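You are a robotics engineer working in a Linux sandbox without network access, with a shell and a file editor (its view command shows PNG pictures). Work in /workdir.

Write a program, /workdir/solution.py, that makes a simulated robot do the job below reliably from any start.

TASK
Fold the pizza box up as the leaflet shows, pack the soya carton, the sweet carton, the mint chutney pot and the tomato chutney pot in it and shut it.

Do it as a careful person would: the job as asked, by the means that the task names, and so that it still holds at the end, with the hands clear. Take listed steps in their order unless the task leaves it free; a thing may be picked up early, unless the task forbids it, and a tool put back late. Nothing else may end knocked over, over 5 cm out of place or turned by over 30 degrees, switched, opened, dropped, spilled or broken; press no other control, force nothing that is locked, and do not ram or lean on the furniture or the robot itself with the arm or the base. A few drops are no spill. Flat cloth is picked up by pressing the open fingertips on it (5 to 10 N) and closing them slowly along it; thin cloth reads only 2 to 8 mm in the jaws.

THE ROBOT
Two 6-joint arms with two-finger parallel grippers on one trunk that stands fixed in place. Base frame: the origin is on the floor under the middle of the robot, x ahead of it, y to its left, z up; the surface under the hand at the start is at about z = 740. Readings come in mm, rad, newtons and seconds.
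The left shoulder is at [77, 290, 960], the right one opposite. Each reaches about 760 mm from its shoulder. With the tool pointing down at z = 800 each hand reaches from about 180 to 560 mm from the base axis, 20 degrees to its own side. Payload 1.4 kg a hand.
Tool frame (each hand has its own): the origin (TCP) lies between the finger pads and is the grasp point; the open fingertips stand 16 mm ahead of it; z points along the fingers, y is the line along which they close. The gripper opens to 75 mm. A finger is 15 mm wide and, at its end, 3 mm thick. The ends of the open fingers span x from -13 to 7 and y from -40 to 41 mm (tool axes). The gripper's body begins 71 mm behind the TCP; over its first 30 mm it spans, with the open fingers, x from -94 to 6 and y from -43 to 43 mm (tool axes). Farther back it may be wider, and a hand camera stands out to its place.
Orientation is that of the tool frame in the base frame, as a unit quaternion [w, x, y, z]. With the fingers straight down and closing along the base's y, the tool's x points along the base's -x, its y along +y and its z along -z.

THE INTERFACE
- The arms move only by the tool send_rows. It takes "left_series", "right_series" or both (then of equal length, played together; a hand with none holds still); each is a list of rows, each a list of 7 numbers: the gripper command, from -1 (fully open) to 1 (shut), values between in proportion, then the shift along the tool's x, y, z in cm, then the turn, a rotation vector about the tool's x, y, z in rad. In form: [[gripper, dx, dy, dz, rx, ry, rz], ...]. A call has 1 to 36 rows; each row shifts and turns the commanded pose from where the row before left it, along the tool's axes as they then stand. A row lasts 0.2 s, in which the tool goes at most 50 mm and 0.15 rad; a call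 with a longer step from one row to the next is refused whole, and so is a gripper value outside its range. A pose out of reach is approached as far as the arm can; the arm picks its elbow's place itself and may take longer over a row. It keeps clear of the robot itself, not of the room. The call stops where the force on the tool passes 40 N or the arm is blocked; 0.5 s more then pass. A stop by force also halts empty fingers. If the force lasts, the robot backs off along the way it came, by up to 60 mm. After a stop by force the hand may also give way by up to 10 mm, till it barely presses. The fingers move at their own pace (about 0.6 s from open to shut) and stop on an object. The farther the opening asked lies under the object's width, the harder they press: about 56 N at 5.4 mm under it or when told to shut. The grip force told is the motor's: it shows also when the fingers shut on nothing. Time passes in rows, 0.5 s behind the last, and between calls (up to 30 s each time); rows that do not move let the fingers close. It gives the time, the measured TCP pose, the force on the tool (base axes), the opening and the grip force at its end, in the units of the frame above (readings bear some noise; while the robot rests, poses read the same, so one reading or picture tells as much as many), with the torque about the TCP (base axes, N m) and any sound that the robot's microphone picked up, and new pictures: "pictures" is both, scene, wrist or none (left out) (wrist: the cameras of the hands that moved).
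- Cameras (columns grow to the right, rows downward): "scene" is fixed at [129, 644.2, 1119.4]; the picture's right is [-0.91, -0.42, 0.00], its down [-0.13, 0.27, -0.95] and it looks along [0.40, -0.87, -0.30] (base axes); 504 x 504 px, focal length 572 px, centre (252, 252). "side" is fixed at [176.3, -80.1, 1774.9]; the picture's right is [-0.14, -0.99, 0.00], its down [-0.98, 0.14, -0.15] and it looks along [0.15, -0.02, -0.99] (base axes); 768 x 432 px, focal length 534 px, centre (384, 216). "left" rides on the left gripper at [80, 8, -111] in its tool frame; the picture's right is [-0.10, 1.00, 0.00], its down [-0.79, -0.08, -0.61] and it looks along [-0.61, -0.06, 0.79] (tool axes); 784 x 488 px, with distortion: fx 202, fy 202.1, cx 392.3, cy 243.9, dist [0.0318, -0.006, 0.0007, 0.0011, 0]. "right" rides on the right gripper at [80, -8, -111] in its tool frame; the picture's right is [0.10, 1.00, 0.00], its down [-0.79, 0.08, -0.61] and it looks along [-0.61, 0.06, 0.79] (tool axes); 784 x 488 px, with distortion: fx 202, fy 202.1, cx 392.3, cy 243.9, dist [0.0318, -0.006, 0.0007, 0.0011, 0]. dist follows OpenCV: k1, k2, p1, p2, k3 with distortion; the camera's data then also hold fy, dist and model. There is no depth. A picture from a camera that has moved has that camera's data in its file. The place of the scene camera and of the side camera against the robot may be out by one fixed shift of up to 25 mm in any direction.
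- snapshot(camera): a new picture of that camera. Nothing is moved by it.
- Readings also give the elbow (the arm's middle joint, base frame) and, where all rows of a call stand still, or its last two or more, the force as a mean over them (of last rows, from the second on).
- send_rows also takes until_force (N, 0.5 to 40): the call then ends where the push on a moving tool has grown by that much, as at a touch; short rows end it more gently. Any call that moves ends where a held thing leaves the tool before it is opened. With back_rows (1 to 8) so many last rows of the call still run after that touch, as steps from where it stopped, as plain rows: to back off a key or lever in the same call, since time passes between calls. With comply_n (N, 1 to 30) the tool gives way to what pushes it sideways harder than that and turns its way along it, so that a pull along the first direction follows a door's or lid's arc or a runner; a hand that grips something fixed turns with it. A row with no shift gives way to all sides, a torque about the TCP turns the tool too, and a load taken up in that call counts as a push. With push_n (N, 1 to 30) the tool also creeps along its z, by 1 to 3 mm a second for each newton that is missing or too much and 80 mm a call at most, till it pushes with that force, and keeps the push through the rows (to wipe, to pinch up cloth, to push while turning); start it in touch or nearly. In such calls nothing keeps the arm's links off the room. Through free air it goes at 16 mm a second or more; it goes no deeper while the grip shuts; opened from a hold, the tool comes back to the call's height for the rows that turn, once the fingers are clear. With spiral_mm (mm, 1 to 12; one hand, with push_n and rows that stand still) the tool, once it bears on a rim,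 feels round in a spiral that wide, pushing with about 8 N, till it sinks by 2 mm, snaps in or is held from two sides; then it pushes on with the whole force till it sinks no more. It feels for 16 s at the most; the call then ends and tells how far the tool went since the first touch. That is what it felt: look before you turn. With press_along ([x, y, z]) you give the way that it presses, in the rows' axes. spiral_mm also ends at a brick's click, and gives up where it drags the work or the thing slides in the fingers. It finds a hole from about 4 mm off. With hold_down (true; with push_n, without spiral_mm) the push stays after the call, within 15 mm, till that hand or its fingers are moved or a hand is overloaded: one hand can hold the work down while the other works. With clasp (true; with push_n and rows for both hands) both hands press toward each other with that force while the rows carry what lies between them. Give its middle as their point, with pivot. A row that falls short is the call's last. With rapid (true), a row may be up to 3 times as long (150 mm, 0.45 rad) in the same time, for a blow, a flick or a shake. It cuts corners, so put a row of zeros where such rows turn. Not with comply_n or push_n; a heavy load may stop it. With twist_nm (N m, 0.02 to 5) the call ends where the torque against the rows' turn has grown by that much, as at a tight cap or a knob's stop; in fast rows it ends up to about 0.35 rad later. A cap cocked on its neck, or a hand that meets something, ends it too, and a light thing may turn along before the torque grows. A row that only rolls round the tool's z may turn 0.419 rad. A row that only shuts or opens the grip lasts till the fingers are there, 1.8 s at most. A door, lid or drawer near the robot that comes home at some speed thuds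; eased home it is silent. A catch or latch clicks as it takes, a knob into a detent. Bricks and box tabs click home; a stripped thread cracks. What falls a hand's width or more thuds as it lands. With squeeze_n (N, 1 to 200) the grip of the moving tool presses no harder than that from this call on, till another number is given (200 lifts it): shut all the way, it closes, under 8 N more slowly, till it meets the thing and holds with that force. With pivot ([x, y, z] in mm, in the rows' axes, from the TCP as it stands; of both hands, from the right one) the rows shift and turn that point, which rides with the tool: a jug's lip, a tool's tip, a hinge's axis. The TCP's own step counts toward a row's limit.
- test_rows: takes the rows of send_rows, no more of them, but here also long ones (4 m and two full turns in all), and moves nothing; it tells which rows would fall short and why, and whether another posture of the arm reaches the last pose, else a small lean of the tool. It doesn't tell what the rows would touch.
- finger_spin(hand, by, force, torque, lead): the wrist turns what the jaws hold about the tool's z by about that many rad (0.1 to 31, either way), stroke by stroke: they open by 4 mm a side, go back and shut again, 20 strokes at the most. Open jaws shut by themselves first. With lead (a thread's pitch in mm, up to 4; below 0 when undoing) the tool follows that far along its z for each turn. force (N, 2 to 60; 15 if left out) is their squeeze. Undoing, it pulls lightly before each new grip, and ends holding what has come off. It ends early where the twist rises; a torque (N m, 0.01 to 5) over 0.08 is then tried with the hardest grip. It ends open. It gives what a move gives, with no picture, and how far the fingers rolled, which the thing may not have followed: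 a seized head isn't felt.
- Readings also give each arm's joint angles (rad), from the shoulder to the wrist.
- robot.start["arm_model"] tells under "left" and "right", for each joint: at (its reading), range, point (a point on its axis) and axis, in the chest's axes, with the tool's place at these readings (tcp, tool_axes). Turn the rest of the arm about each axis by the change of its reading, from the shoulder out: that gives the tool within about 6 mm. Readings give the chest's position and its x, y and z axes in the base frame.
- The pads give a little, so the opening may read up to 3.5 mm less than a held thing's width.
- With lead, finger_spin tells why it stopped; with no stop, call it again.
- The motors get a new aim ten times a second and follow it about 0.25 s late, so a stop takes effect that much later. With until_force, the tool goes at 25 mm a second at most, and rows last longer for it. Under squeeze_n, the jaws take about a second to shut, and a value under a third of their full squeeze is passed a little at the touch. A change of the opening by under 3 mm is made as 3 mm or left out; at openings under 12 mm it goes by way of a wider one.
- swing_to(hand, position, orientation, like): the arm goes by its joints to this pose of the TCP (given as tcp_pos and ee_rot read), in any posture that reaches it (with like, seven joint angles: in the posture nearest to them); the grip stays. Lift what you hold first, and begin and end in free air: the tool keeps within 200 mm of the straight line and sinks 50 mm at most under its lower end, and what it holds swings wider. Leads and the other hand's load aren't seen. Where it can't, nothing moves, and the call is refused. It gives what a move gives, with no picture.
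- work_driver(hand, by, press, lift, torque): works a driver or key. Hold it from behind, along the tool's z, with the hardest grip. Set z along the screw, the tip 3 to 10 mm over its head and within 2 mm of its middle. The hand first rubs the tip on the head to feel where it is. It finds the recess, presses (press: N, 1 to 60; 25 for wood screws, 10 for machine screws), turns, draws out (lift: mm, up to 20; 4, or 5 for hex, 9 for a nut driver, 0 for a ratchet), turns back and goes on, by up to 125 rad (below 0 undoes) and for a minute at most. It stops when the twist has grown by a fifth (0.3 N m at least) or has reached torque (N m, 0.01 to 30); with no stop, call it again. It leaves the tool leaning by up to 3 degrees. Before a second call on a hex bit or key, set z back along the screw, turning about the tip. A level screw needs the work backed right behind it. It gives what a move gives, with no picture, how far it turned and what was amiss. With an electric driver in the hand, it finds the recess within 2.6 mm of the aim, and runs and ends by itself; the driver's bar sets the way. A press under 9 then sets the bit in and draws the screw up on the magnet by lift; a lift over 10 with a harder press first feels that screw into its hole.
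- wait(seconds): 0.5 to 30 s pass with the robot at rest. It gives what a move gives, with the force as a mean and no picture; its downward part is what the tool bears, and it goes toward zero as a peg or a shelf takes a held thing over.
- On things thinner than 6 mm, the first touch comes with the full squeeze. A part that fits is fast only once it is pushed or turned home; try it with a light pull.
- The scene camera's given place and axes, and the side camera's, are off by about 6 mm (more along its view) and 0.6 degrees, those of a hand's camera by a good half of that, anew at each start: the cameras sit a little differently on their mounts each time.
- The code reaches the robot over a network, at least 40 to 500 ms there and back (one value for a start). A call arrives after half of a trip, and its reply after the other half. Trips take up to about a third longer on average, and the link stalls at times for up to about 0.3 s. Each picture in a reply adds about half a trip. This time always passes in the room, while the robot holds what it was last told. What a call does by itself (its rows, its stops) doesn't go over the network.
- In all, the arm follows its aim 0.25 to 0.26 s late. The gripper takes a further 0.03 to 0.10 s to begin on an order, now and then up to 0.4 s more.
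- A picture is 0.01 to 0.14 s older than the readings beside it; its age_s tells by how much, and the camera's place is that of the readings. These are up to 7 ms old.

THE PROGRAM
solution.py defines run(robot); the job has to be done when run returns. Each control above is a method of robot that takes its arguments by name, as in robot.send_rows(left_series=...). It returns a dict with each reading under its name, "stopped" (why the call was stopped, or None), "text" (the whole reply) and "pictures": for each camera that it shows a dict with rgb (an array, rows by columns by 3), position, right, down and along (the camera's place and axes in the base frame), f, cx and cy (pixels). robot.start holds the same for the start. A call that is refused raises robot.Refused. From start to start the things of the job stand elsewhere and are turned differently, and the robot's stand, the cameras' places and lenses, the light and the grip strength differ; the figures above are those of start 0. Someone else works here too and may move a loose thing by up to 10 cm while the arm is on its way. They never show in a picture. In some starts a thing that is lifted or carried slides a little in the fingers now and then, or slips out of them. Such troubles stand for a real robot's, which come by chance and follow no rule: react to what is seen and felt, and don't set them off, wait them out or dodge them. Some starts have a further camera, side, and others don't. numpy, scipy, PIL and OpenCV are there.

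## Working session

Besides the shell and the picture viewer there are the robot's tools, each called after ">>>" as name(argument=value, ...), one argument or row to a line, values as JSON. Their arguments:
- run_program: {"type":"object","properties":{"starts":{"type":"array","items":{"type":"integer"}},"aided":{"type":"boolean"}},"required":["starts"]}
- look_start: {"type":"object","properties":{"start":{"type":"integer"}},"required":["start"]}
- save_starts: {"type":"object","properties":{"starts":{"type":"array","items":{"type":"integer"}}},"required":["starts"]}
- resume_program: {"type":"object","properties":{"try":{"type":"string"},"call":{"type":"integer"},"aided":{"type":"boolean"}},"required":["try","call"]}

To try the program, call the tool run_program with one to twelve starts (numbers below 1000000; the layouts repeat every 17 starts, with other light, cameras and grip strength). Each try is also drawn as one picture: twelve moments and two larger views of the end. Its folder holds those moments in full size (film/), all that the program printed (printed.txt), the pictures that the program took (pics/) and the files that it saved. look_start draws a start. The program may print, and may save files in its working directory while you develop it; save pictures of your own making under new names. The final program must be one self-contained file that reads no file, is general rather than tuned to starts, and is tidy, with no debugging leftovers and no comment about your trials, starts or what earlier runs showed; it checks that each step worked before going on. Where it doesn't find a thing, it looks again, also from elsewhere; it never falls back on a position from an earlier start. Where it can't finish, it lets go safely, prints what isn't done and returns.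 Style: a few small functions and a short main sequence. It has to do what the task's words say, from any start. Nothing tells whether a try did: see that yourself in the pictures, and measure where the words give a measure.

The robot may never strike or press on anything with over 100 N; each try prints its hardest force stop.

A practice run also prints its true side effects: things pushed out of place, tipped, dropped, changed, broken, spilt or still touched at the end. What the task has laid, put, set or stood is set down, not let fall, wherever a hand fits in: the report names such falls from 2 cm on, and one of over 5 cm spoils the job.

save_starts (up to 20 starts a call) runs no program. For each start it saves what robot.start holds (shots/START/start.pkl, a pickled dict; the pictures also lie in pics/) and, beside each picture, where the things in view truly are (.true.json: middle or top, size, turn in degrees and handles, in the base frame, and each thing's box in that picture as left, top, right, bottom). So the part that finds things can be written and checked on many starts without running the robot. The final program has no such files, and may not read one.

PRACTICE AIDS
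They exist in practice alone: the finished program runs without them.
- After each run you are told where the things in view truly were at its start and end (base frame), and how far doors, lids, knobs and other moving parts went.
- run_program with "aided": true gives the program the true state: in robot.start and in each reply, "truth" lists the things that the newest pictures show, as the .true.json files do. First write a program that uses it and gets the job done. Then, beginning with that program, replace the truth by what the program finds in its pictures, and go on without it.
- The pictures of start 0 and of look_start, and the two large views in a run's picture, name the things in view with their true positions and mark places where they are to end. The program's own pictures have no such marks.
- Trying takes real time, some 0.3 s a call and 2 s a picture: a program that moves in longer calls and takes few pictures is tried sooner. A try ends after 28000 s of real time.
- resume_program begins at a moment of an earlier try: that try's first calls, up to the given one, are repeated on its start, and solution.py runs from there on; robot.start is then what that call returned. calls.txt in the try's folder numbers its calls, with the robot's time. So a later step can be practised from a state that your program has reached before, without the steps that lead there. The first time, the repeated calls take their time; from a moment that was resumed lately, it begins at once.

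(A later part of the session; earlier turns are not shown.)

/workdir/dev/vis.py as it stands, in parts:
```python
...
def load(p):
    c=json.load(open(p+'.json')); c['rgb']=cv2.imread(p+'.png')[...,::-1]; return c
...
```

```bash
cd /workdir; cat dev/lib0.py dev/kin.py dev/x.py dev/h.py dev/tail.py
```

```text
import numpy as np, cv2, json, pickle
from scipy.spatial.transform import Rotation as Rot
np.set_printoptions(precision=1, suppress=True, linewidth=160)
def qmat(q): return Rot.from_quat([q[1],q[2],q[3],q[0]]).as_matrix()
def matq(R):
    q=Rot.from_matrix(R).as_quat(); return [q[3],q[0],q[1],q[2]]
DOWN=np.diag([-1.,1,-1])
def rz(a): return Rot.from_euler('z',a,degrees=True).as_matrix()
def ry(a): return Rot.from_euler('y',a,degrees=True).as_matrix()
def rx(a): return Rot.from_euler('x',a,degrees=True).as_matrix()
def rows_to(p0,R0,p1,R1,g,step=40,ang=0.13):
    rv=Rot.from_matrix(R0.T@R1).as_rotvec()
    n=int(max(1,np.ceil(np.linalg.norm(p1-p0)/step),np.ceil(np.linalg.norm(rv)/ang)))
    rows=[];R=R0
    for i in range(n):
        rows.append([g,*(R.T@(p1-p0)/n/10),*(rv/n)])
        R=R@Rot.from_rotvec(rv/n).as_matrix()
    return [[float(x) for x in r] for r in rows]
SIDE = {'left': 1.0, 'right': -1.0}
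LIMITS = np.array([[-2.58, 3.02], [-1.53, 2.05], [0.30, 3.05], [-1.535, 1.535], [0.04, 3.10], [-2.059, 2.059]])
def ik(hand, p, R):
    """Joint angles for a TCP pose and the least margin (rad) to a joint limit; the margin is negative out of reach."""
    s = SIDE[hand]
    w = p - R @ [44.0, 0.0, 166.3] - [60.0, 300.0 * s, 960.0]
    az = np.arctan2(w[1], w[0])
    x, _, z = (rz(-np.degrees(az)) @ R).T
    pitch = np.pi + np.arctan2(-z[0], -z[2])
    q5 = np.pi / 2 + s * np.arcsin(np.clip(z[1], -1, 1))
    axis5 = np.array([np.cos(pitch), 0.0, -np.sin(pitch)])
    q6 = s * np.arctan2(np.cross(axis5, x) @ -z, axis5 @ x)
    a = np.hypot(w[0], w[1]) - 20.0 - 74.0 * np.sin(pitch)
    b = w[2] - 74.0 * np.cos(pitch)
    d = np.hypot(a, b)
    c = (d * d - 264.0 ** 2 - 252.3 ** 2) / (2 * 264.0 * 252.3)
    bend = np.arccos(np.clip(c, -1, 1))
    q1 = np.arctan2(a, b) - np.arctan2(252.3 * np.sin(bend), 264.0 + 252.3 * np.cos(bend))
    q3 = bend + 0.2402
    q = np.array([-s * az, q1, q3, pitch - q1 - q3, q5, q6])
    margin = min((q - LIMITS[:, 0]).min(), (LIMITS[:, 1] - q).min())
    return q, (margin if c < 1 else min(margin, (516.3 - d) / 100))
def fk(hand, q):
    """TCP position, orientation and the 6 x 6 Jacobian (mm, rad) at the joint angles q."""
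    s = SIDE[hand]
    links = (([0, 0, -s], [60, 300 * s, 960]), ([0, 1, 0], [20, 0, 0]), ([0, 1, 0], [0, 0, 264]),
             ([0, 1, 0], [-60, 0, 245]), ([-s, 0, 0], [0, 0, 74]), ([0, 1, 0], [0, 0, 0]))
    p, R, points, axes = np.zeros(3), np.eye(3), [], []
    for angle, (axis, offset) in zip(q, links):
        p = p + R @ offset
        points.append(p)
        axes.append(R @ axis)
        R = R @ Rot.from_rotvec(angle * np.array(axis, float)).as_matrix()
    R = R @ np.array([[1, 0, 0], [0, 0, -s], [0, s, 0]])
    p = p + R @ [44.0, 0.0, 166.3]
    return p, R, np.vstack([np.cross(axes, p - np.array(points)).T, np.array(axes).T])
TIP=np.array([0,0,16.]); Z=np.array([0,0,1.])
KP=np.array([80,80,80,10,10,10.])
LAG=np.array([6,12,13,8,7,7.])*1e-3
XS=[]
FLEX=np.array([1,1,1.7,6,6,6])*1e-3
CAL={412:{'left':[1.8,-.6,.5,-3.5,1.1,-3.5],'right':[-1.3,-1.5,2.1,-3.1,-2.7,-1.5]},392:{'left':[-.4,-.3,1.2,-.9,-.2,-1.4],'right':[-.7,-.5,1.6,.4,-1.2,1.7]}}
HOME={'left':(np.array([270,330,960.]),rz(10)@DOWN),'right':(np.array([270,-400,960.]),rz(-10)@DOWN)}
AB={'left lid wing':'lw','right lid wing':'rw','lid':'lid','lid flap':'flap'}
def sc(a): return np.sin(np.radians(a)),np.cos(np.radians(a))
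class X:
    def __init__(s,robot):
        state=STATE and pickle.loads(STATE); s.n=-1; XS.append(s); s.near=99; s.seen={}; s.robot=robot; s.r=robot.start; s.th={}; s.log=[]; s.cmd={}; s.ref={}
        s.b={h:np.zeros(6) for h in SIDE}; s.lag={h:np.array([-LAG,LAG]) for h in SIDE}
        if state: s.__dict__.update(state); s.n-=1; s.note(s.r); s.box(); return
        s.note(s.r); s.off={h:np.radians(v) for h,v in CAL[int(s.th['pizza box']['centre'][0])].items()}; s.box()
        for h in ('left','right') if s.r['left_tcp_pos'][1]>-s.r['right_tcp_pos'][1] else ('right','left'): s.swing(h,*HOME[h])
    def state(s): return {k:getattr(s,k) for k in 'n seen th cmd ref b lag off o B'.split() if hasattr(s,k)}
    def swing(s,h,p,R):
        q0=s.q(h); q=ik(h,p,R)[0]; pc,Rc,_=fk(h,q-s.corr(h,q)); g=s.cmd[h][2] if h in s.cmd else -1
        s.cmd[h]=[pc,Rc,g]; s.ref[h]=[p,R,g,np.zeros(3)]; s.b[h]=np.clip((q-q0)/LAG,-1,1)
        s.note(s.robot.swing_to(hand=h,position=[float(v) for v in pc],orientation=[float(v) for v in matq(Rc)],like=[float(v) for v in np.insert(q,2,0)]))
    def corr(s,h,q):
        return s.off[h]+[-.0033*s.b[h][0],.0013*(8.6*np.sin(q[1])+5.3*np.sin(q[1]+q[2]-.24)+1.5*np.sin(q[1:4].sum())-9),0,0,0,0]
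    def q(s,h): return ik(h,np.array(s.r[h+'_tcp_pos']),qmat(s.r[h+'_ee_rot']))[0]
    def pose(s,h): q=s.q(h); return fk(h,q+s.corr(h,q))[:2]
    def ikc(s,h,p,R): q=ik(h,p,R)[0]; return q-s.corr(h,q)
    def note(s,r):
        s.r=r if 'left_tcp_pos' in r else {**s.r,**r}
        for t in r.get('truth') or []: s.th[t['name'].replace('pizza box ','')]=t
        s.n+=1; s.log.append(dict(n=s.n,state=pickle.dumps(s.state()),r={k:v for k,v in r.items() if k!='pictures'}))
        for k,v in r.items():
            if not (k.startswith(('left_','right_','chest','stopped')) or 'allow a turn' in k or k in('t','text','truth','pictures','arm_model','taken')):
                print('  ##',k,':',str(v)[:200])
                if 'out of reach' in k: raise RuntimeError('short')
        if r.get('stopped'): print('  ## stopped',r['stopped'])
    def box(s,look=False):
        if look:
            for cam in ('right','side','scene'):
                s.note(s.robot.snapshot(camera=cam))
                if any(t['name']=='pizza box' for t in s.r['truth']): break
            print(' ',s.n,'box',s.angs()); s.seen['box']=0
        t=s.th['pizza box']; s.o=np.array([*t['centre'][:2],740.]); s.B=rz(t['yaw']); return s.o,s.B
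    def W(s,*p): return s.o+s.B@np.array(p,float)
    def rows(s,h,path,step,ang,joint=False):
        out=[]
        for w in path:
            p0,R0,g0,F0=s.ref[h]
            p1,R1=w[:2]; g1=g0 if w[2] is None else w[2]; F1=w[3]; off=w[4] if len(w)>4 else TIP
            q1,m=ik(h,p1,R1)
            if ik(h,*fk(h,q1-s.corr(h,q1))[:2])[1]<0 or m<-.06: raise RuntimeError(f'unreachable {h} {p1} {q1.round(2)} {m:.2f}')
            rv=Rot.from_matrix(R0.T@R1).as_rotvec(); qa=q0=ik(h,p0,R0)[0]
            n=int(max(1,np.ceil(np.linalg.norm(p1-p0)/step),np.ceil(np.linalg.norm(rv)/ang),np.ceil(np.linalg.norm(F1-F0)/2.5),np.ceil(abs(q1-q0).max()/ang)*joint))
            for i in range(1,n+1):
                u=i/n; R=R0@Rot.from_rotvec(u*rv).as_matrix(); p=(1-u)*(p0+R0@off)+u*(p1+R1@off)-R@off; F=F0+u*(F1-F0)
                q=qa+u*(q1-qa) if joint else ik(h,p,R)[0]; J=fk(h,q)[2]
                s.b[h]=np.clip(s.b[h]+2*(q-q0)/LAG,-1,1); q0=q; lo,hi=s.lag[h]
                tau=J.T@np.r_[F/1000,np.cross(R@off,F)/1000]
                pc,Rc,_=fk(h,q-s.corr(h,q)+(lo+hi)/2+s.b[h]*(hi-lo)/2+tau*(1/KP+FLEX))
                o='left' if h=='right' else 'right'
                if o in s.ref and np.linalg.norm(p-s.ref[o][0])<330:
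                    d=cKDTree(cloud(o,*s.ref[o][:3])).query(cloud(h,*fk(h,q)[:2],g0+u*(g1-g0)),distance_upper_bound=60)[0].min()
                    if d<8: raise RuntimeError(f'hands {d:.0f} {h} {s.B.T@(p+R@off-s.o)}')
                    s.near=min(s.near,d)
                out+=rows_to(*s.cmd[h][:2],pc,Rc,g0+u*(g1-g0),49,.149); s.cmd[h]=[pc,Rc,g0+u*(g1-g0)]
            s.ref[h]=[p1,R1,g1,F1]
        return out
    def go(s,h,path,step=35,ang=.11,still=0,tag=None,free=False,joint=False,**kw):
        q0=s.q(h)
        rows=s.rows(h,path,step,ang,joint); rows+=[[s.cmd[h][2],0,0,0,0,0,0]]*still
        for i in range(0,len(rows),36):
            k=dict(kw)
            if i+36<len(rows): k.pop('pictures',None)
            s.note(s.robot.send_rows(**{h+'_series':rows[i:i+36]},**k))
        if free:
            q=s.q(h); E=ik(h,*s.cmd[h][:2])[0]-q
            for j,d in enumerate(s.b[h]):
                k=int(d>0)
                if abs(d)>.95 and (d*(q[j]-q0[j])>.003 or d*E[j]>d*s.lag[h][k,j]): s.lag[h][k,j]=np.clip(E[j],-.04,.04)
        if tag is not None: s.rep(h,path[-1][4] if len(path[-1])>4 else TIP,tag)
        return s.r
    def travel(s,h,w,z=870,**kw):
        """up to height z, by joints to above w, down to w"""
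        p,R=s.ref[h][:2]; up=lambda p:p+max(0,z-p[2])*Z
        s.go(h,[(up(p),R,None,np.zeros(3))]*int(p[2]<z-1)+[(up(w[0]),*w[1:])]+[w]*int(w[0][2]<z-1),joint=True,free=True,**kw)
    def home(s,h): s.travel(h,(*HOME[h],-1,np.zeros(3)))
    def angs(s):
        T={t['name'].replace('pizza box ',''):t for t in s.r.get('truth') or []}; b=T.get('pizza box'); o=''
        for n,t in T.items():
            if 'now' in t and abs(s.seen.get(n,0)-t['now'])>=.5: s.seen[n]=t['now']; o+=f" {AB.get(n) or ''.join(w[0] for w in n.split())}={t['now']:.1f}"
        if b:
            v=np.r_[s.B.T@(b['centre']-s.o-1.5*Z),(b['yaw']-np.degrees(np.arctan2(s.B[1,0],s.B[0,0]))+180)%360-180,b['tilt']]
            if abs(v-s.seen.get('box',0)).max()>1.3: s.seen['box']=v; o+=f' box{v.round()}'
        if s.near<25: o+=f' near{s.near:.0f}'
        s.near=99; return o
    def look(s,cam):
        s.note(s.robot.snapshot(camera=cam)); print('  look',cam,s.angs())
    def T(s,yaw,tilt=0,az=0):
        """tool down, its x at box azimuth yaw; then its top leans by tilt towards box azimuth az"""
        return s.B@rz(az)@ry(tilt)@rz(yaw-az)@np.diag([1.,-1,-1])
    def at(s,p,R,g=None,F=(0,0,0),off=(0,0,16),fp=None):
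        return (s.W(*p)-R@np.array(off,float),R,g,s.B@np.array(F,float),np.array(off if fp is None else fp,float))
    def wait(s,t=1):
        s.note(s.robot.wait(seconds=t)); print('  wait',s.angs())
    def settle(s,h,n=4,tol=1.2):
        for i in range(n):
            p,R=s.pose(h); pr,Rr=s.ref[h][:2]
            if np.linalg.norm(p+R@TIP-pr-Rr@TIP)<tol: break
            e=s.ikc(h,pr,Rr)-s.q(h)
            s.b[h]=np.where(abs(e)>.002,np.sign(e),s.b[h])
            s.go(h,[(pr,Rr,None,s.ref[h][3])],free=True)
    def pt(s,h,off=TIP):
        p,R=s.pose(h); return s.B.T@(p+R@np.array(off,float)-s.o)
    def w(s,h): return s.r[h+'_gripper_width']
    def Fw(s,h,off=TIP):
        """force on the tip (box axes), least squares weighted by each joint's friction"""
        q=s.q(h); p,R,J=fk(h,q); lo,hi=s.lag[h]
        E=ik(h,*s.cmd[h][:2])[0]-q-(lo+hi)/2-s.b[h]*(hi-lo)/2
        Jt=(J[:3]+np.cross(J[3:].T,R@np.array(off,float)).T)/1000
        w=1/(KP*LAG)
        return s.B.T@-np.linalg.lstsq(Jt.T*w[:,None],KP*E*w,rcond=None)[0]
    def rep(s,h,off=TIP,tag=''):
        print(f'{tag:5s}',h[0],s.pt(h,off),'F',s.Fw(h,off),'w%.0f'%s.w(h),s.angs())
G=lambda w:float(np.clip(1-w/37.5,-1,1))
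def hold(x,h,P,R,f=18,z=3):
    P=np.array([*P,0.]); x.travel(h,x.at(P+(z+12)*Z,R,1))
    x.go(h,[x.at(P+(z-4)*Z,R),x.at(P+z*Z,R,F=(0,0,-f))],step=5)
class Crease:
    def __init__(c,x,h,H,az,yaw,L,quiet=False):
        c.x,c.h,c.az,c.yaw,c.L=x,h,az,yaw,L; c.n=rz(az)[:,0]; c.sg=np.sign((rz(yaw)@[0,-1,0])@c.n); c.H=np.array([*H,0.]); c.quiet=quiet
    def off(c,f,w): return (0,f*w/2*c.sg,16)
    def tip(c,f):
        p=c.x.pt(c.h,c.off(f,c.x.w(c.h)))-c.H; return np.array([p@c.n,p[2]])
    def at(c,f,uz,t,w,g=None,F=0,fp=None,Fu=0):
        return c.x.at(c.H+uz[0]*c.n+uz[1]*Z,c.x.T(c.yaw,t,c.az),g,Fu*c.n-F*Z,c.off(f,w),None if fp is None else c.off(fp,w))
    def go(c,*a,tag=None,**k):
        c.x.go(c.h,a,**k); w=c.x.w(c.h)
        if tag and not c.quiet: print(f'{tag:5s}',*c.tip(-1).round(1),'|',*c.tip(1).round(1),'w',w,round(c.x.r[c.h+'_grip_force']),c.x.angs())
        return w
    def reach(c,w,z=870):
        x=c.x; x.travel(c.h,w,z=0 if np.linalg.norm(x.ref[c.h][0]-w[0])<70 else z)
    def angle(c,a,psi,w):
        s,k=sc(psi); d=w-1.5-a*k
        if d>0: return psi+np.degrees(np.arccos(min(1,d/c.L)))
        return 90+psi+np.degrees(np.arctan2(-d,a*s+1.5))
    def width(c,a,psi,th):
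        s,k=sc(psi); return a*k+1.5+(c.L*sc(th-psi)[1] if th<90+psi else -(a*s+1.5)*np.tan(np.radians(th-90-psi)))
    def f(c): return c.x.r[c.h+'_grip_force']
    def pick(c):
        x=c.x; c.yaw=max((c.az+90,c.az-90),key=lambda y:-abs(ik(c.h,*x.at(c.H,x.T(y))[:2])[0][5])); c.sg=np.sign((rz(c.yaw)@[0,-1,0])@c.n)
    def quit(c,A,Fz):
        c.go(c.at(-1,A,-5,75,-1,F=Fz/2),step=6,ang=.06); c.go(c.at(-1,A+[0,8],0,75),c.at(-1,(A[0],c.L+10),0,75),step=20)
    def lift(c,rest=0,psi=26,Fz=28,N=11,gap=7):
        x=c.x; e=c.L*sc(rest)[1]; O=np.array([c.L+gap,0.])
        c.reach(c.at(1,O+[0,c.L+10],4.5,75,-1),z=830); c.go(c.at(1,O+[0,6],4.5,75),free=True,step=15)
        c.go(c.at(1,O-[0,4],4.5,75),step=3,tag='touch'); u=e-4
        for i in range(3):
            c.go(c.at(1,(u,-2.5),4.5,75),step=4,tag='slide'); O[0]=c.tip(1)[0]
            if O[0]<e-2: break
            u-=O[0]-e+5
        c.go(c.at(1,O,4,75,F=Fz,fp=1))
        w=c.go(c.at(1,O,-1,67,G(57),F=Fz,fp=-1),ang=.011,squeeze_n=N-2,tag='bite'); w0=w
        A=O-[w,-3]; a=w-e
        if c.f()<3: c.quit(A,Fz); return 0
        c.go(c.at(-1,A,-2,w,1,F=Fz),squeeze_n=N)
        w=c.go(c.at(-1,A,-psi,w0-6,F=Fz),ang=.05,tag='turn')
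        if w<8: c.quit(A,Fz); return 0
        while w>c.width(a,psi,90+psi)+4:
            w1,w=w,c.go(c.at(-1,A,-psi,w,F=Fz),tag='hold')
            if w>w1-2: break
        th=c.angle(a,psi,w); c.quit(A,Fz); return th

_run=run
def run(robot):
    try: _run(robot)
    except Exception:
        import traceback; print(traceback.format_exc()[-700:])
    if XS: pickle.dump(XS[0].log,open('log.pkl','wb'))
    print('\n'*3000+' '*3000)
```

```bash
cd /workdir; cat dev/coll.py dev/fit0.py dev/vis.py; cat dev/e5.py dev/e4.py dev/e3.py; cat tmp/h.py; cat pr tmp/crop.py; ls runs/033_start3 shots/3 shots/3/pics
```

```text
from scipy.spatial import cKDTree
def hand_cloud(h,w):
    P=[]
    for H in np.arange(0,81,5.):
        x0=-5-H if H<=53 else max(-99,-58-(H-53)*2.3); t=3+min(H,62)*.31
        for x in np.linspace(x0,7,int((7-x0)/6)+2):
            tt=3+(t-3)*np.clip((x-x0)/25+H/100,0,1)
            for s in(1,-1): P+=[(x,s*w/2,16-H),(x,s*(w/2+tt),16-H)]
    for x in np.linspace(-94,6,13):
        for y in np.linspace(-45,45,12): P+=[(x,y,-71),(x,y,-101)]
    for z in np.arange(-100,-215,-8):
        for a in np.arange(0,6.28,.3): r=30 if z>-140 else 40; P.append((-44+r*np.cos(a),r*np.sin(a),z))
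    for x in np.arange(-10,80,6): P.append((x,8*SIDE[h],-122))
    for d in np.random.default_rng(0).normal(size=(40,3)): P.append([88,8*SIDE[h],-118]+15*d/np.linalg.norm(d))
    return np.array(P)
CLOUD={}
def cloud(h,p,R,g):
    w=round(37.5*(1-g)/15)*15
    if (h,w) not in CLOUD: CLOUD[h,w]=hand_cloud(h,w)
    return p+CLOUD[h,w]@R.T
import sys; sys.path.insert(0,'/workdir/dev')
from vis import *
from scipy.spatial.transform import Rotation as Rot
from scipy.optimize import least_squares
from scipy.ndimage import map_coordinates
import glob,pickle
exec(open('/workdir/dev/lib0.py').read()); exec(open('/workdir/dev/kin.py').read())
def tobox(c,o,B):
    d=dict(c); d['position']=B.T@(np.array(c['position'])-o)
    for k in ('right','down','along'): d[k]=B.T@np.array(c[k])
    return d
def moved(c,v):
    d=dict(c); R=Rot.from_rotvec(v[3:]).as_matrix(); d['position']=c['position']+v[:3]
    for k in ('right','down','along'): d[k]=R@c[k]
    return d
# segments of the outline, counter-clockwise for X>0 (outside on the right)
HALF=[((2,-196),(28,-196)),((34,-199),(61,-199)),((68,-196),(78,-196)),((80.8,-192),(83.8,-152)),((93,-147),(122,-147)),((126,-144),(133.7,-128.5)),((134.8,-122),(134.8,-92)),
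      ((136.5,-85),(136.5,85)),((134.8,92),(134.8,122)),((133.7,128.5),(126,144)),((122,146.5),(105,146.5)),((105,160),(114,172)),((117,178),(122.6,191)),((123.8,198),(123.8,288)),((121,292.6),(89,305)),((75.5,319),(65.5,353)),((60,356),(2,356))]
def samples(H=HALF,step=5):
    P=[];N=[];I=[]
    for i,(a,b) in enumerate(H):
        a,b=np.array(a,float),np.array(b,float); L=np.linalg.norm(b-a); t=(b-a)/L
        for u in np.linspace(0,1,int(L/step)+2):
            for s in (1,-1):
                P.append([s*(a+u*(b-a))[0],(a+u*(b-a))[1],3]); N.append([s*t[1],-t[0],0]); I.append(i)
    return np.array(P),np.array(N),np.array(I)
def brown(rgb):
    f=cv2.GaussianBlur(rgb.astype(np.float32),(0,0),.7)+4
    return np.log(f)
def fit(c,H=HALF,ranges=(25,12,6,3,3),dbg=False):
    P,N,I=samples(H); L=brown(c['rgb']); v=np.zeros(6)
    for rg in ranges:
        d=moved(c,v)
        Q=P.copy(); Q[:,2]=np.where(((d['position']-P)*N).sum(1)>0,0,3)   # silhouette edge
        u0=project(d,Q); t=np.cross([0,0,1],N); tu=project(d,Q+t)-u0; nu=project(d,Q+N)-u0
        n=np.stack([tu[:,1],-tu[:,0]],1); n/=np.linalg.norm(n,axis=1)[:,None]; n*=np.sign((n*nu).sum(1))[:,None]
        s=np.arange(-rg-2,rg+2.01,.5); U=u0[:,None]+s[None,:,None]*n[:,None]
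        ok=np.isfinite(U).all((1,2))&(U[...,0].min(1)>1)&(U[...,1].min(1)>1)&(U[...,0].max(1)<L.shape[1]-2)&(U[...,1].max(1)<L.shape[0]-2)
        U=np.nan_to_num(U).astype(np.float32); V=cv2.remap(L,U[...,0],U[...,1],cv2.INTER_LINEAR)
        ch=V[...,0]-V[...,2]; g=ch[:,:-8]-ch[:,8:]
        ins=ch[:,:-8]; g=np.where((ins>.45)&(V[:,8:,1]>V[:,:-8,1]-.1),g,0)
        k=g.argmax(1); ok&=g.max(1)>.15
        # refine on blue-channel gradient
        b=V[...,2]; gb=b[:,2:]-b[:,:-2]; e=np.zeros(len(P))
        for i in np.where(ok)[0]:
            j=k[i]+3; w=np.clip(gb[i,max(0,j-3):j+4],0,None)**2; ss=s[1:-1][max(0,j-3):j+4]
            if w.sum()<1e-6: ok[i]=False; continue
            e[i]=(w*ss).sum()/w.sum()
        T=u0+e[:,None]*n
        f=lambda v:np.nan_to_num(((project(moved(c,v),Q[ok])-T[ok])*n[ok]).sum(1))
        r=least_squares(lambda v:np.r_[f(v),v[:3]/30,v[3:]/.1],v,loss='cauchy',f_scale=max(.5,rg/6),x_scale=[1,1,1,.005,.005,.005]); v=r.x
    res=f(v); sc=np.abs((nu*n).sum(1))[ok]
    cov=np.linalg.inv(r.jac.T@r.jac)*.25
    return moved(c,v),v,res,I[ok],-res/sc,cov,(Q[ok],T[ok],n[ok])
def truth_box(run):
    log=[l for l in pickle.load(open(run+'/log.pkl','rb')) if 'left_tcp_pos' in l['r']]
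    T={}
    for l in log:
        for t in l['r'].get('truth') or []: T[t['name']]=t
    t=T['pizza box']; return log,np.array([*t['centre'][:2],740.]),rz(t['yaw'])
import cv2, numpy as np, json
def load(p):
    c=json.load(open(p+'.json')); c['rgb']=cv2.imread(p+'.png')[...,::-1]; return c
def project(c,P):
    P=np.asarray(P,float)-c['position']
    z=P@np.array(c['along']); z=np.where(z>1,z,np.nan)
    x=P@np.array(c['right'])/z; y=P@np.array(c['down'])/z
    if 'dist' in c:
        k1,k2,p1,p2,k3=c['dist']; r2=x*x+y*y; r2=np.where(r2<5.5,r2,np.nan)
        k=1+r2*(k1+r2*(k2+r2*k3))
        x,y=x*k+2*p1*x*y+p2*(r2+2*x*x), y*k+p1*(r2+2*y*y)+2*p2*x*y
    return np.stack([c['f']*x+c['cx']-.5,c.get('fy',c['f'])*y+c['cy']-.5],-1)
def plane(c,o,u,v,nu,nv):
    U,V=np.meshgrid(np.arange(nu),np.arange(nv))
    P=np.array(o)+U[...,None]*np.array(u)+V[...,None]*np.array(v)
    m=np.nan_to_num(project(c,P),nan=-10).astype(np.float32)
    return cv2.remap(np.ascontiguousarray(c['rgb']),m[...,0],m[...,1],cv2.INTER_CUBIC)
def run(robot):
    x=X(robot); h='right'; c=Crease(x,h,(82,240),0,90,41.8); c.pick(); w0=w=x.w(h); A=np.array([39.3-w,3])
    c.go(c.at(-1,A,-2,w,G(w-5),F=28),squeeze_n=17,tag='g')
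    for t in (5,8,12,16,20,24,28): w=c.go(c.at(-1,A,-t,w,G(w-6),F=28),tag=str(t),ang=.04)
    for i in range(3): w=c.go(c.at(-1,A,-t,w-3,G(w-8),F=28),tag=str(t),still=1)
def run(robot):
    x=X(robot); h='right'
    for i,(H,az,L) in enumerate((((-86.5,20),180,50),((86.5,20),0,50),((82,240),0,41.8))):
        c=Crease(x,h,H,az,90,L); c.pick()
        for rest in (0,15): print('est',round(c.lift(rest))); x.box(True)
PARK={'left':(np.array([200,520,1000.]),rz(40)@DOWN),'right':(np.array([200,-560,1000.]),rz(-40)@DOWN)}
def run(robot):
    x=X(robot); x.box(); rng=np.random.default_rng(1)
    for h in SIDE: x.go(h,[(*PARK[h],-1,np.zeros(3))],tag=None,step=45,ang=.14)
    for h in ('right','left'):
        n=0; prev=None
        while n<22:
            P=np.array([rng.uniform(-140,140),rng.uniform(-200,150) if h=='left' else rng.uniform(-100,330),rng.uniform(40,170)])
            w=x.at(P,x.T(rng.uniform(-110,110),rng.uniform(-45,15),rng.uniform(-35,35)),-1)
            q,m=ik(h,*w[:2])
            if m<.08 or (w[0]-w[1][:,2]*150)[0]<270 or w[0][0]<260 or w[0][0]>520: continue
            p0,R0=x.ref[h][:2]; mid=((p0+w[0])/2+[0,0,30],R0@Rot.from_rotvec(Rot.from_matrix(R0.T@w[1]).as_rotvec()/2).as_matrix())
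            if ik(h,*mid)[1]<.03 or abs(ik(h,*mid)[0][5]-(q[5]+ik(h,p0,R0)[0][5])/2)>.5: continue
            x.go(h,[(*mid,-1,np.zeros(3)),w],still=2,tag=None,pictures='wrist'); n+=1
        x.go(h,[(x.ref[h][0]+[0,0,60],x.ref[h][1],-1,np.zeros(3)),(*PARK[h],-1,np.zeros(3))],tag=None)
    x.look('side'); x.look('scene')
import sys; sys.path.insert(0,'/workdir/tmp')
from b import *
np.set_printoptions(precision=1)
exec(open('dev/coll.py').read()); STATE=None; exec(open('dev/x.py').read())
def ortho(C):
    u,_,vt=np.linalg.svd(C); return u@vt
run='runs/026_start3'; L={l['n']:l for l in pickle.load(open(run+'/log.pkl','rb'))}; h='right'
fs=[f[:-4] for f in sorted(glob.glob(run+'/pics/*_right.png'))][1:]
o,B,D=out[('runs/017_start3',h)]
for i,n in ((0,8),(8,22),(16,36),(24,50)):
    x=X.__new__(X); x.__dict__.update(pickle.loads(L[n]['state'])); r=x.r=L[n]['r']; c0=load(fs[i])
    for k in('position','right','down','along'): c0[k]=np.array(c0[k],float)
    p,R=np.array(r[h+'_tcp_pos']),qmat(r[h+'_ee_rot']); pc,Rc=x.pose(h); c=dict(c0); c['position']=pc+Rc@(R.T@(c0['position']-p)+[0,-2,-6])
    for k in('right','down','along'): c[k]=Rc@R.T@c0[k]
    d,v,res,I,_,cov,_=fit(tobox(c,o,B),ranges=(10,6,3,3)); D.append(dict(c0=c0,d=d,p=p,R=R,cov=cov,cmd=x.cmd[h]))
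def fk2(hand,q,dl):
    s = SIDE[hand]
    links = (([0, 0, -s], [60, 300 * s, 960]), ([0, 1, 0], [20, 0, 0]), ([0, 1, 0], [0, 0, 264]),([0, 1, 0], [-60, 0, 245]), ([-s, 0, 0], [0, 0, 74]), ([0, 1, 0], [0, 0, 0]))
    p,R=np.zeros(3),np.eye(3)
    for a,(ax,of),d in zip(q,links,dl): p=p+R@(of+d[:3]); R=R@Rot.from_rotvec(d[3:]).as_matrix()@Rot.from_rotvec(a*np.array(ax,float)).as_matrix()
    R=R@np.array([[1,0,0],[0,0,-s],[0,s,0]]); return p+R@[44,0,166.3],R
for (run,h),(o,B,D) in out.items():
    print(run,h,len(D))
    for d in D:
        c0=d['c0']; C0=ortho(np.array([c0['right'],c0['down'],c0['along']]).T)
        d['Cm']=d['R'].T@C0; d['pm']=d['R'].T@(c0['position']-d['p'])
        d['C']=ortho(np.array([d['d'][k] for k in('right','down','along')]).T); d['pc']=d['d']['position']
        d['q']=ik(h,d['p'],d['R'])[0]; d['g']=grav(h,d['q']); d['E']=ik(h,*d['cmd'][:2])[0]-d['q']
        d['W']=np.linalg.cholesky(np.linalg.inv(d['cov']+np.diag([.2,.2,.2,1e-3,1e-3,1e-3])**2)).T
    Cm=ortho(np.mean([d['Cm'] for d in D],0)); pm=np.mean([d['pm'] for d in D],0); qm=np.mean([d['q'] for d in D],0)
    for use in ('g l','g l box','g l box gain','g l box geo','g l box sin'):
        def model(v,d):
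            dq=v[:6]+v[15:21]*(d['g']-np.array([0,9,5,0,0,0]))+v[21:27]*np.tanh(d['E']/.003)
            if 'gain' in use: dq=dq+v[27:33]*(d['q']-qm)
            if 'sin' in use: dq=dq+v[27:33]*np.sin(d['q']-qm)+v[33:39]*(np.cos(d['q']-qm)-1)
            p,R=fk2(h,d['q']+dq,v[39:].reshape(6,6) if 'geo' in use else np.zeros((6,6))); c=v[6:12]
            B2=B@Rot.from_rotvec([0,0,v[14]]).as_matrix(); o2=o+[v[12],v[13],0]
            return B2.T@(p+R@(pm+c[:3])-o2),B2.T@R@Rot.from_rotvec(c[3:]).as_matrix()@Cm
        def err(v,d):
            p,C=model(v,d); return np.r_[p-d['pc'],Rot.from_matrix(C@d['C'].T).as_rotvec()]
        sig=np.r_[[.05]*6,[3]*3,[.01]*3,[5,5,.01] if 'box' in use else [.3,.3,.005],.001,.002,.002,.01,.01,.01,[.003]*6,[.02]*12,([2]*3+[.005]*3)*6*('geo' in use)]
        r=least_squares(lambda v:np.r_[np.concatenate([d['W']@err(v,d) for d in D]),v/sig],np.zeros(len(sig)),x_scale=sig,loss='soft_l1',max_nfev=15)
        v=r.x; e=[]
        for d in D:
            if np.sqrt(np.diag(d['cov']))[:3].max()<1.5:
                z=err(v,d); t=d['C']@Cm.T@([0,0,16]-pm); e.append(np.r_[z[:3]+np.cross(z[3:],t),np.degrees(z[3:])])
        print(f'{use:13s} {r.cost:.0f}',np.sqrt(np.mean(np.square(e),0)),'off',np.degrees(v[:6]),'cam',v[6:9],'box',v[12:14],np.degrees(v[14]).round(1), *([100*v[27:33]] if 'gain' in use else [100*v[27:39]] if 'sin' in use else []))
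        if len(D)>22 and use in('g l','g l box gain'): print(np.array(e[-4:])[:,:3].ravel())
#!/bin/bash
cd /workdir; d=$(ls -d runs/*|tail -${1:-1}|head -1); echo $d; grep -v '^\s*$' $d/printed.txt | cut -c1-330
import sys,glob,cv2,numpy as np
d=glob.glob(f'/workdir/runs/{int(sys.argv[1]):03d}_*')[0]; cam=sys.argv[2]; x0,y0,x1,y1,k,cols=map(int,sys.argv[3:9])
fs=sorted(glob.glob(d+f'/pics/*_{cam}.png'))
if len(sys.argv)>9: fs=[fs[int(i)] for i in sys.argv[9].split(',')]
I=[cv2.resize(cv2.imread(f)[y0:y1,x0:x1],None,fx=k/10,fy=k/10,interpolation=cv2.INTER_CUBIC) for f in fs]
while len(I)%cols: I.append(I[0]*0)
cv2.imwrite('/workdir/tmp/a.png',np.vstack([np.hstack(I[i:i+cols]) for i in range(0,len(I),cols)])); print(len(fs))
runs/033_start3:
calls.txt
film
film.png
log.pkl
printed.txt
solution.py

shots/3:
pics
start.pkl

shots/3/pics:
000_left.json
000_left.png
000_left.true.json
000_right.json
000_right.png
000_right.true.json
000_scene.json
000_scene.png
000_scene.true.json
000_side.json
000_side.png
000_side.true.json
```

View /workdir/start0/pics/000_side.png

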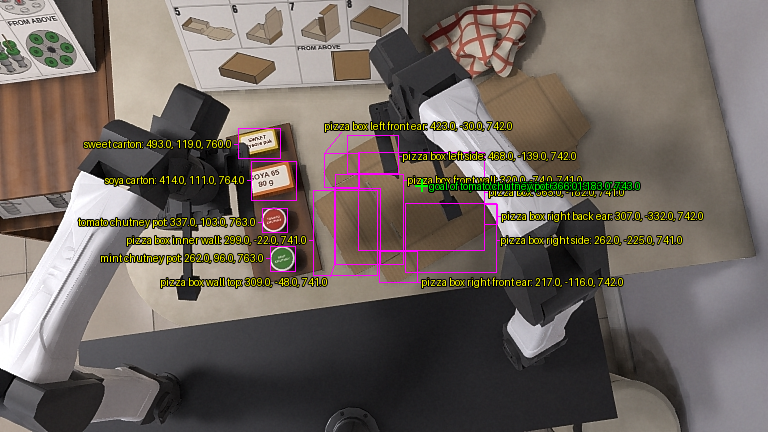

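View /workdir/start0/pics/000_scene.png

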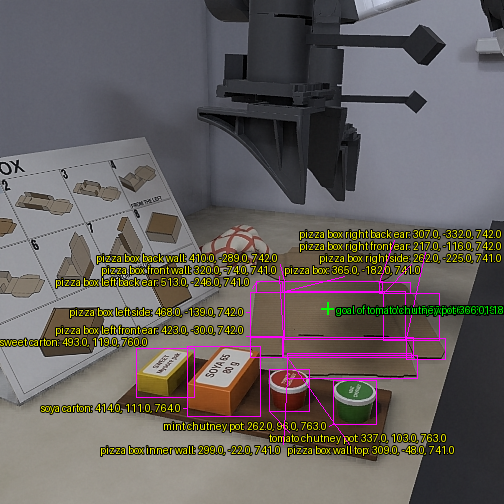

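```bash
cd /workdir; cat > tmp/ft.py <<'E'
import cv2,numpy as np
I=[]
for s in (0,3,5,8,11,13):
    I.append(np.vstack([cv2.resize(cv2.imread(f'shots/{s}/pics/000_{h}.png')[190:290,300:490],None,fx=1.3,fy=1.3,interpolation=cv2.INTER_CUBIC) for h in ('left','right')]))
a=cv2.resize(cv2.imread('shots/3/pics/000_right.png'),(741,461))
cv2.imwrite('tmp/a.png',np.vstack([np.hstack(I[:3]),np.hstack(I[3:]),a]))
E
python3 tmp/ft.py; cat shots/3/pics/000_right.json; cat tmp/b.py | head -30; python3 -c "
import pickle
s=pickle.load(open('shots/3/start.pkl','rb')); print(s.keys()); print({k:(v if k!='rgb' else v.shape) for k,v in s['pictures']['right'].items()}); print(s['pictures']['side'].keys())"; cat runs/033_start3/calls.txt | tail -5 | cut -c1-200
```

```text
{"position": [243.0, -88.1, 1063.0], "right": [-0.1035, 0.9947, -0.0068], "down": [0.7839, 0.0858, 0.615], "along": [0.6122, 0.0583, -0.7886], "f": 202.0, "cx": 392.3, "cy": 243.9, "fy": 202.1, "dist": [0.0318, -0.006, 0.0007, 0.0011, 0], "model": "radial", "age_s": 0.021}import sys; sys.path.insert(0,'/workdir/dev')
from fit0 import *
np.set_printoptions(precision=2)
out=pickle.load(open('tmp/cal.pkl','rb'))
def grav(h,q):
    # gravity torques with rough masses
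    s=SIDE[h]; links = (([0, 0, -s], [60, 300 * s, 960]), ([0, 1, 0], [20, 0, 0]), ([0, 1, 0], [0, 0, 264]),
             ([0, 1, 0], [-60, 0, 245]), ([-s, 0, 0], [0, 0, 74]), ([0, 1, 0], [0, 0, 0]))
    p,R,J=fk(h,q)
    def U(q):
        p, R, pts = np.zeros(3), np.eye(3), []
        for a,(ax,of) in zip(q,links):
            p=p+R@of; pts.append(p); R=R@Rot.from_rotvec(a*np.array(ax,float)).as_matrix()
        R = R @ np.array([[1, 0, 0], [0, 0, -s], [0, s, 0]])
        return 9.81e-3*(1.47*(pts[1]+pts[2])[2]/2+.98*(pts[2]+pts[3])[2]/2+.47*(pts[3]+pts[4])[2]/2+.4*pts[4][2]+.75*(p+R@[10,0,70])[2])
    return -np.array([(U(q+e*1e-4)-U(q-e*1e-4))/2e-4 for e in np.eye(6)])
if __name__=='__main__':
  for (run,h),(o,B,D) in out.items():
    print(run,h)
    for d in D:
        c0=d['c0']; C0=np.array([c0['right'],c0['down'],c0['along']]).T; u,_,vt=np.linalg.svd(C0); C0=u@vt
        C=B@np.array([d['d'][k] for k in('right','down','along')]).T; u,_,vt=np.linalg.svd(C); C=u@vt; pc=o+B@d['d']['position']
        Rt=C@C0.T@d['R']; pt=pc-Rt@d['R'].T@(c0['position']-d['p'])
        q=ik(h,d['p'],d['R'])[0]; J=fk(h,q)[2]
        dq=np.linalg.solve(J,np.r_[pt-d['p'],Rot.from_matrix(Rt@d['R'].T).as_rotvec()])
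        sd=np.sqrt(np.diag(d['cov']))
        if sd[:3].max()<1.5: print('dp',(pt-d['p']).round(1),'dq',np.degrees(dq).round(1),'g',grav(h,q).round(1)[1:],'E',(1e3*(ik(h,*d['cmd'][:2])[0]-q)).round().astype(int))
dict_keys(['stopped', 'text', 't', 'left_tcp_pos', 'left_ee_rot', 'left_force', 'left_ft_torque', 'left_gripper_width', 'left_grip_force', 'left_joint angles', 'left_elbow', 'right_tcp_pos', 'right_ee_rot', 'right_force', 'right_ft_torque', 'right_gripper_width', 'right_grip_force', 'right_joint angles', 'right_elbow', 'chest position', 'chest axes', 'pictures', 'arm_model'])
{'position': array([ 243. ,  -88.1, 1063. ]), 'right': array([-0.1035,  0.9947, -0.0068]), 'down': array([0.7839, 0.0858, 0.615 ]), 'along': array([ 0.6122,  0.0583, -0.7886]), 'f': 202.0, 'cx': 392.3, 'cy': 243.9, 'fy': 202.1, 'dist': array([ 0.0318, -0.006 ,  0.0007,  0.0011,  0.    ]), 'model': 'radial', 'age_s': 0.021, 'rgb': (488, 784, 3)}
dict_keys(['position', 'right', 'down', 'along', 'f', 'cx', 'cy', 'age_s', 'rgb'])
69 117.8 s send_rows
70 118.8 s send_rows
71 119.8 s send_rows
72 120.8 s send_rows
73 121.8 s send_rows
```

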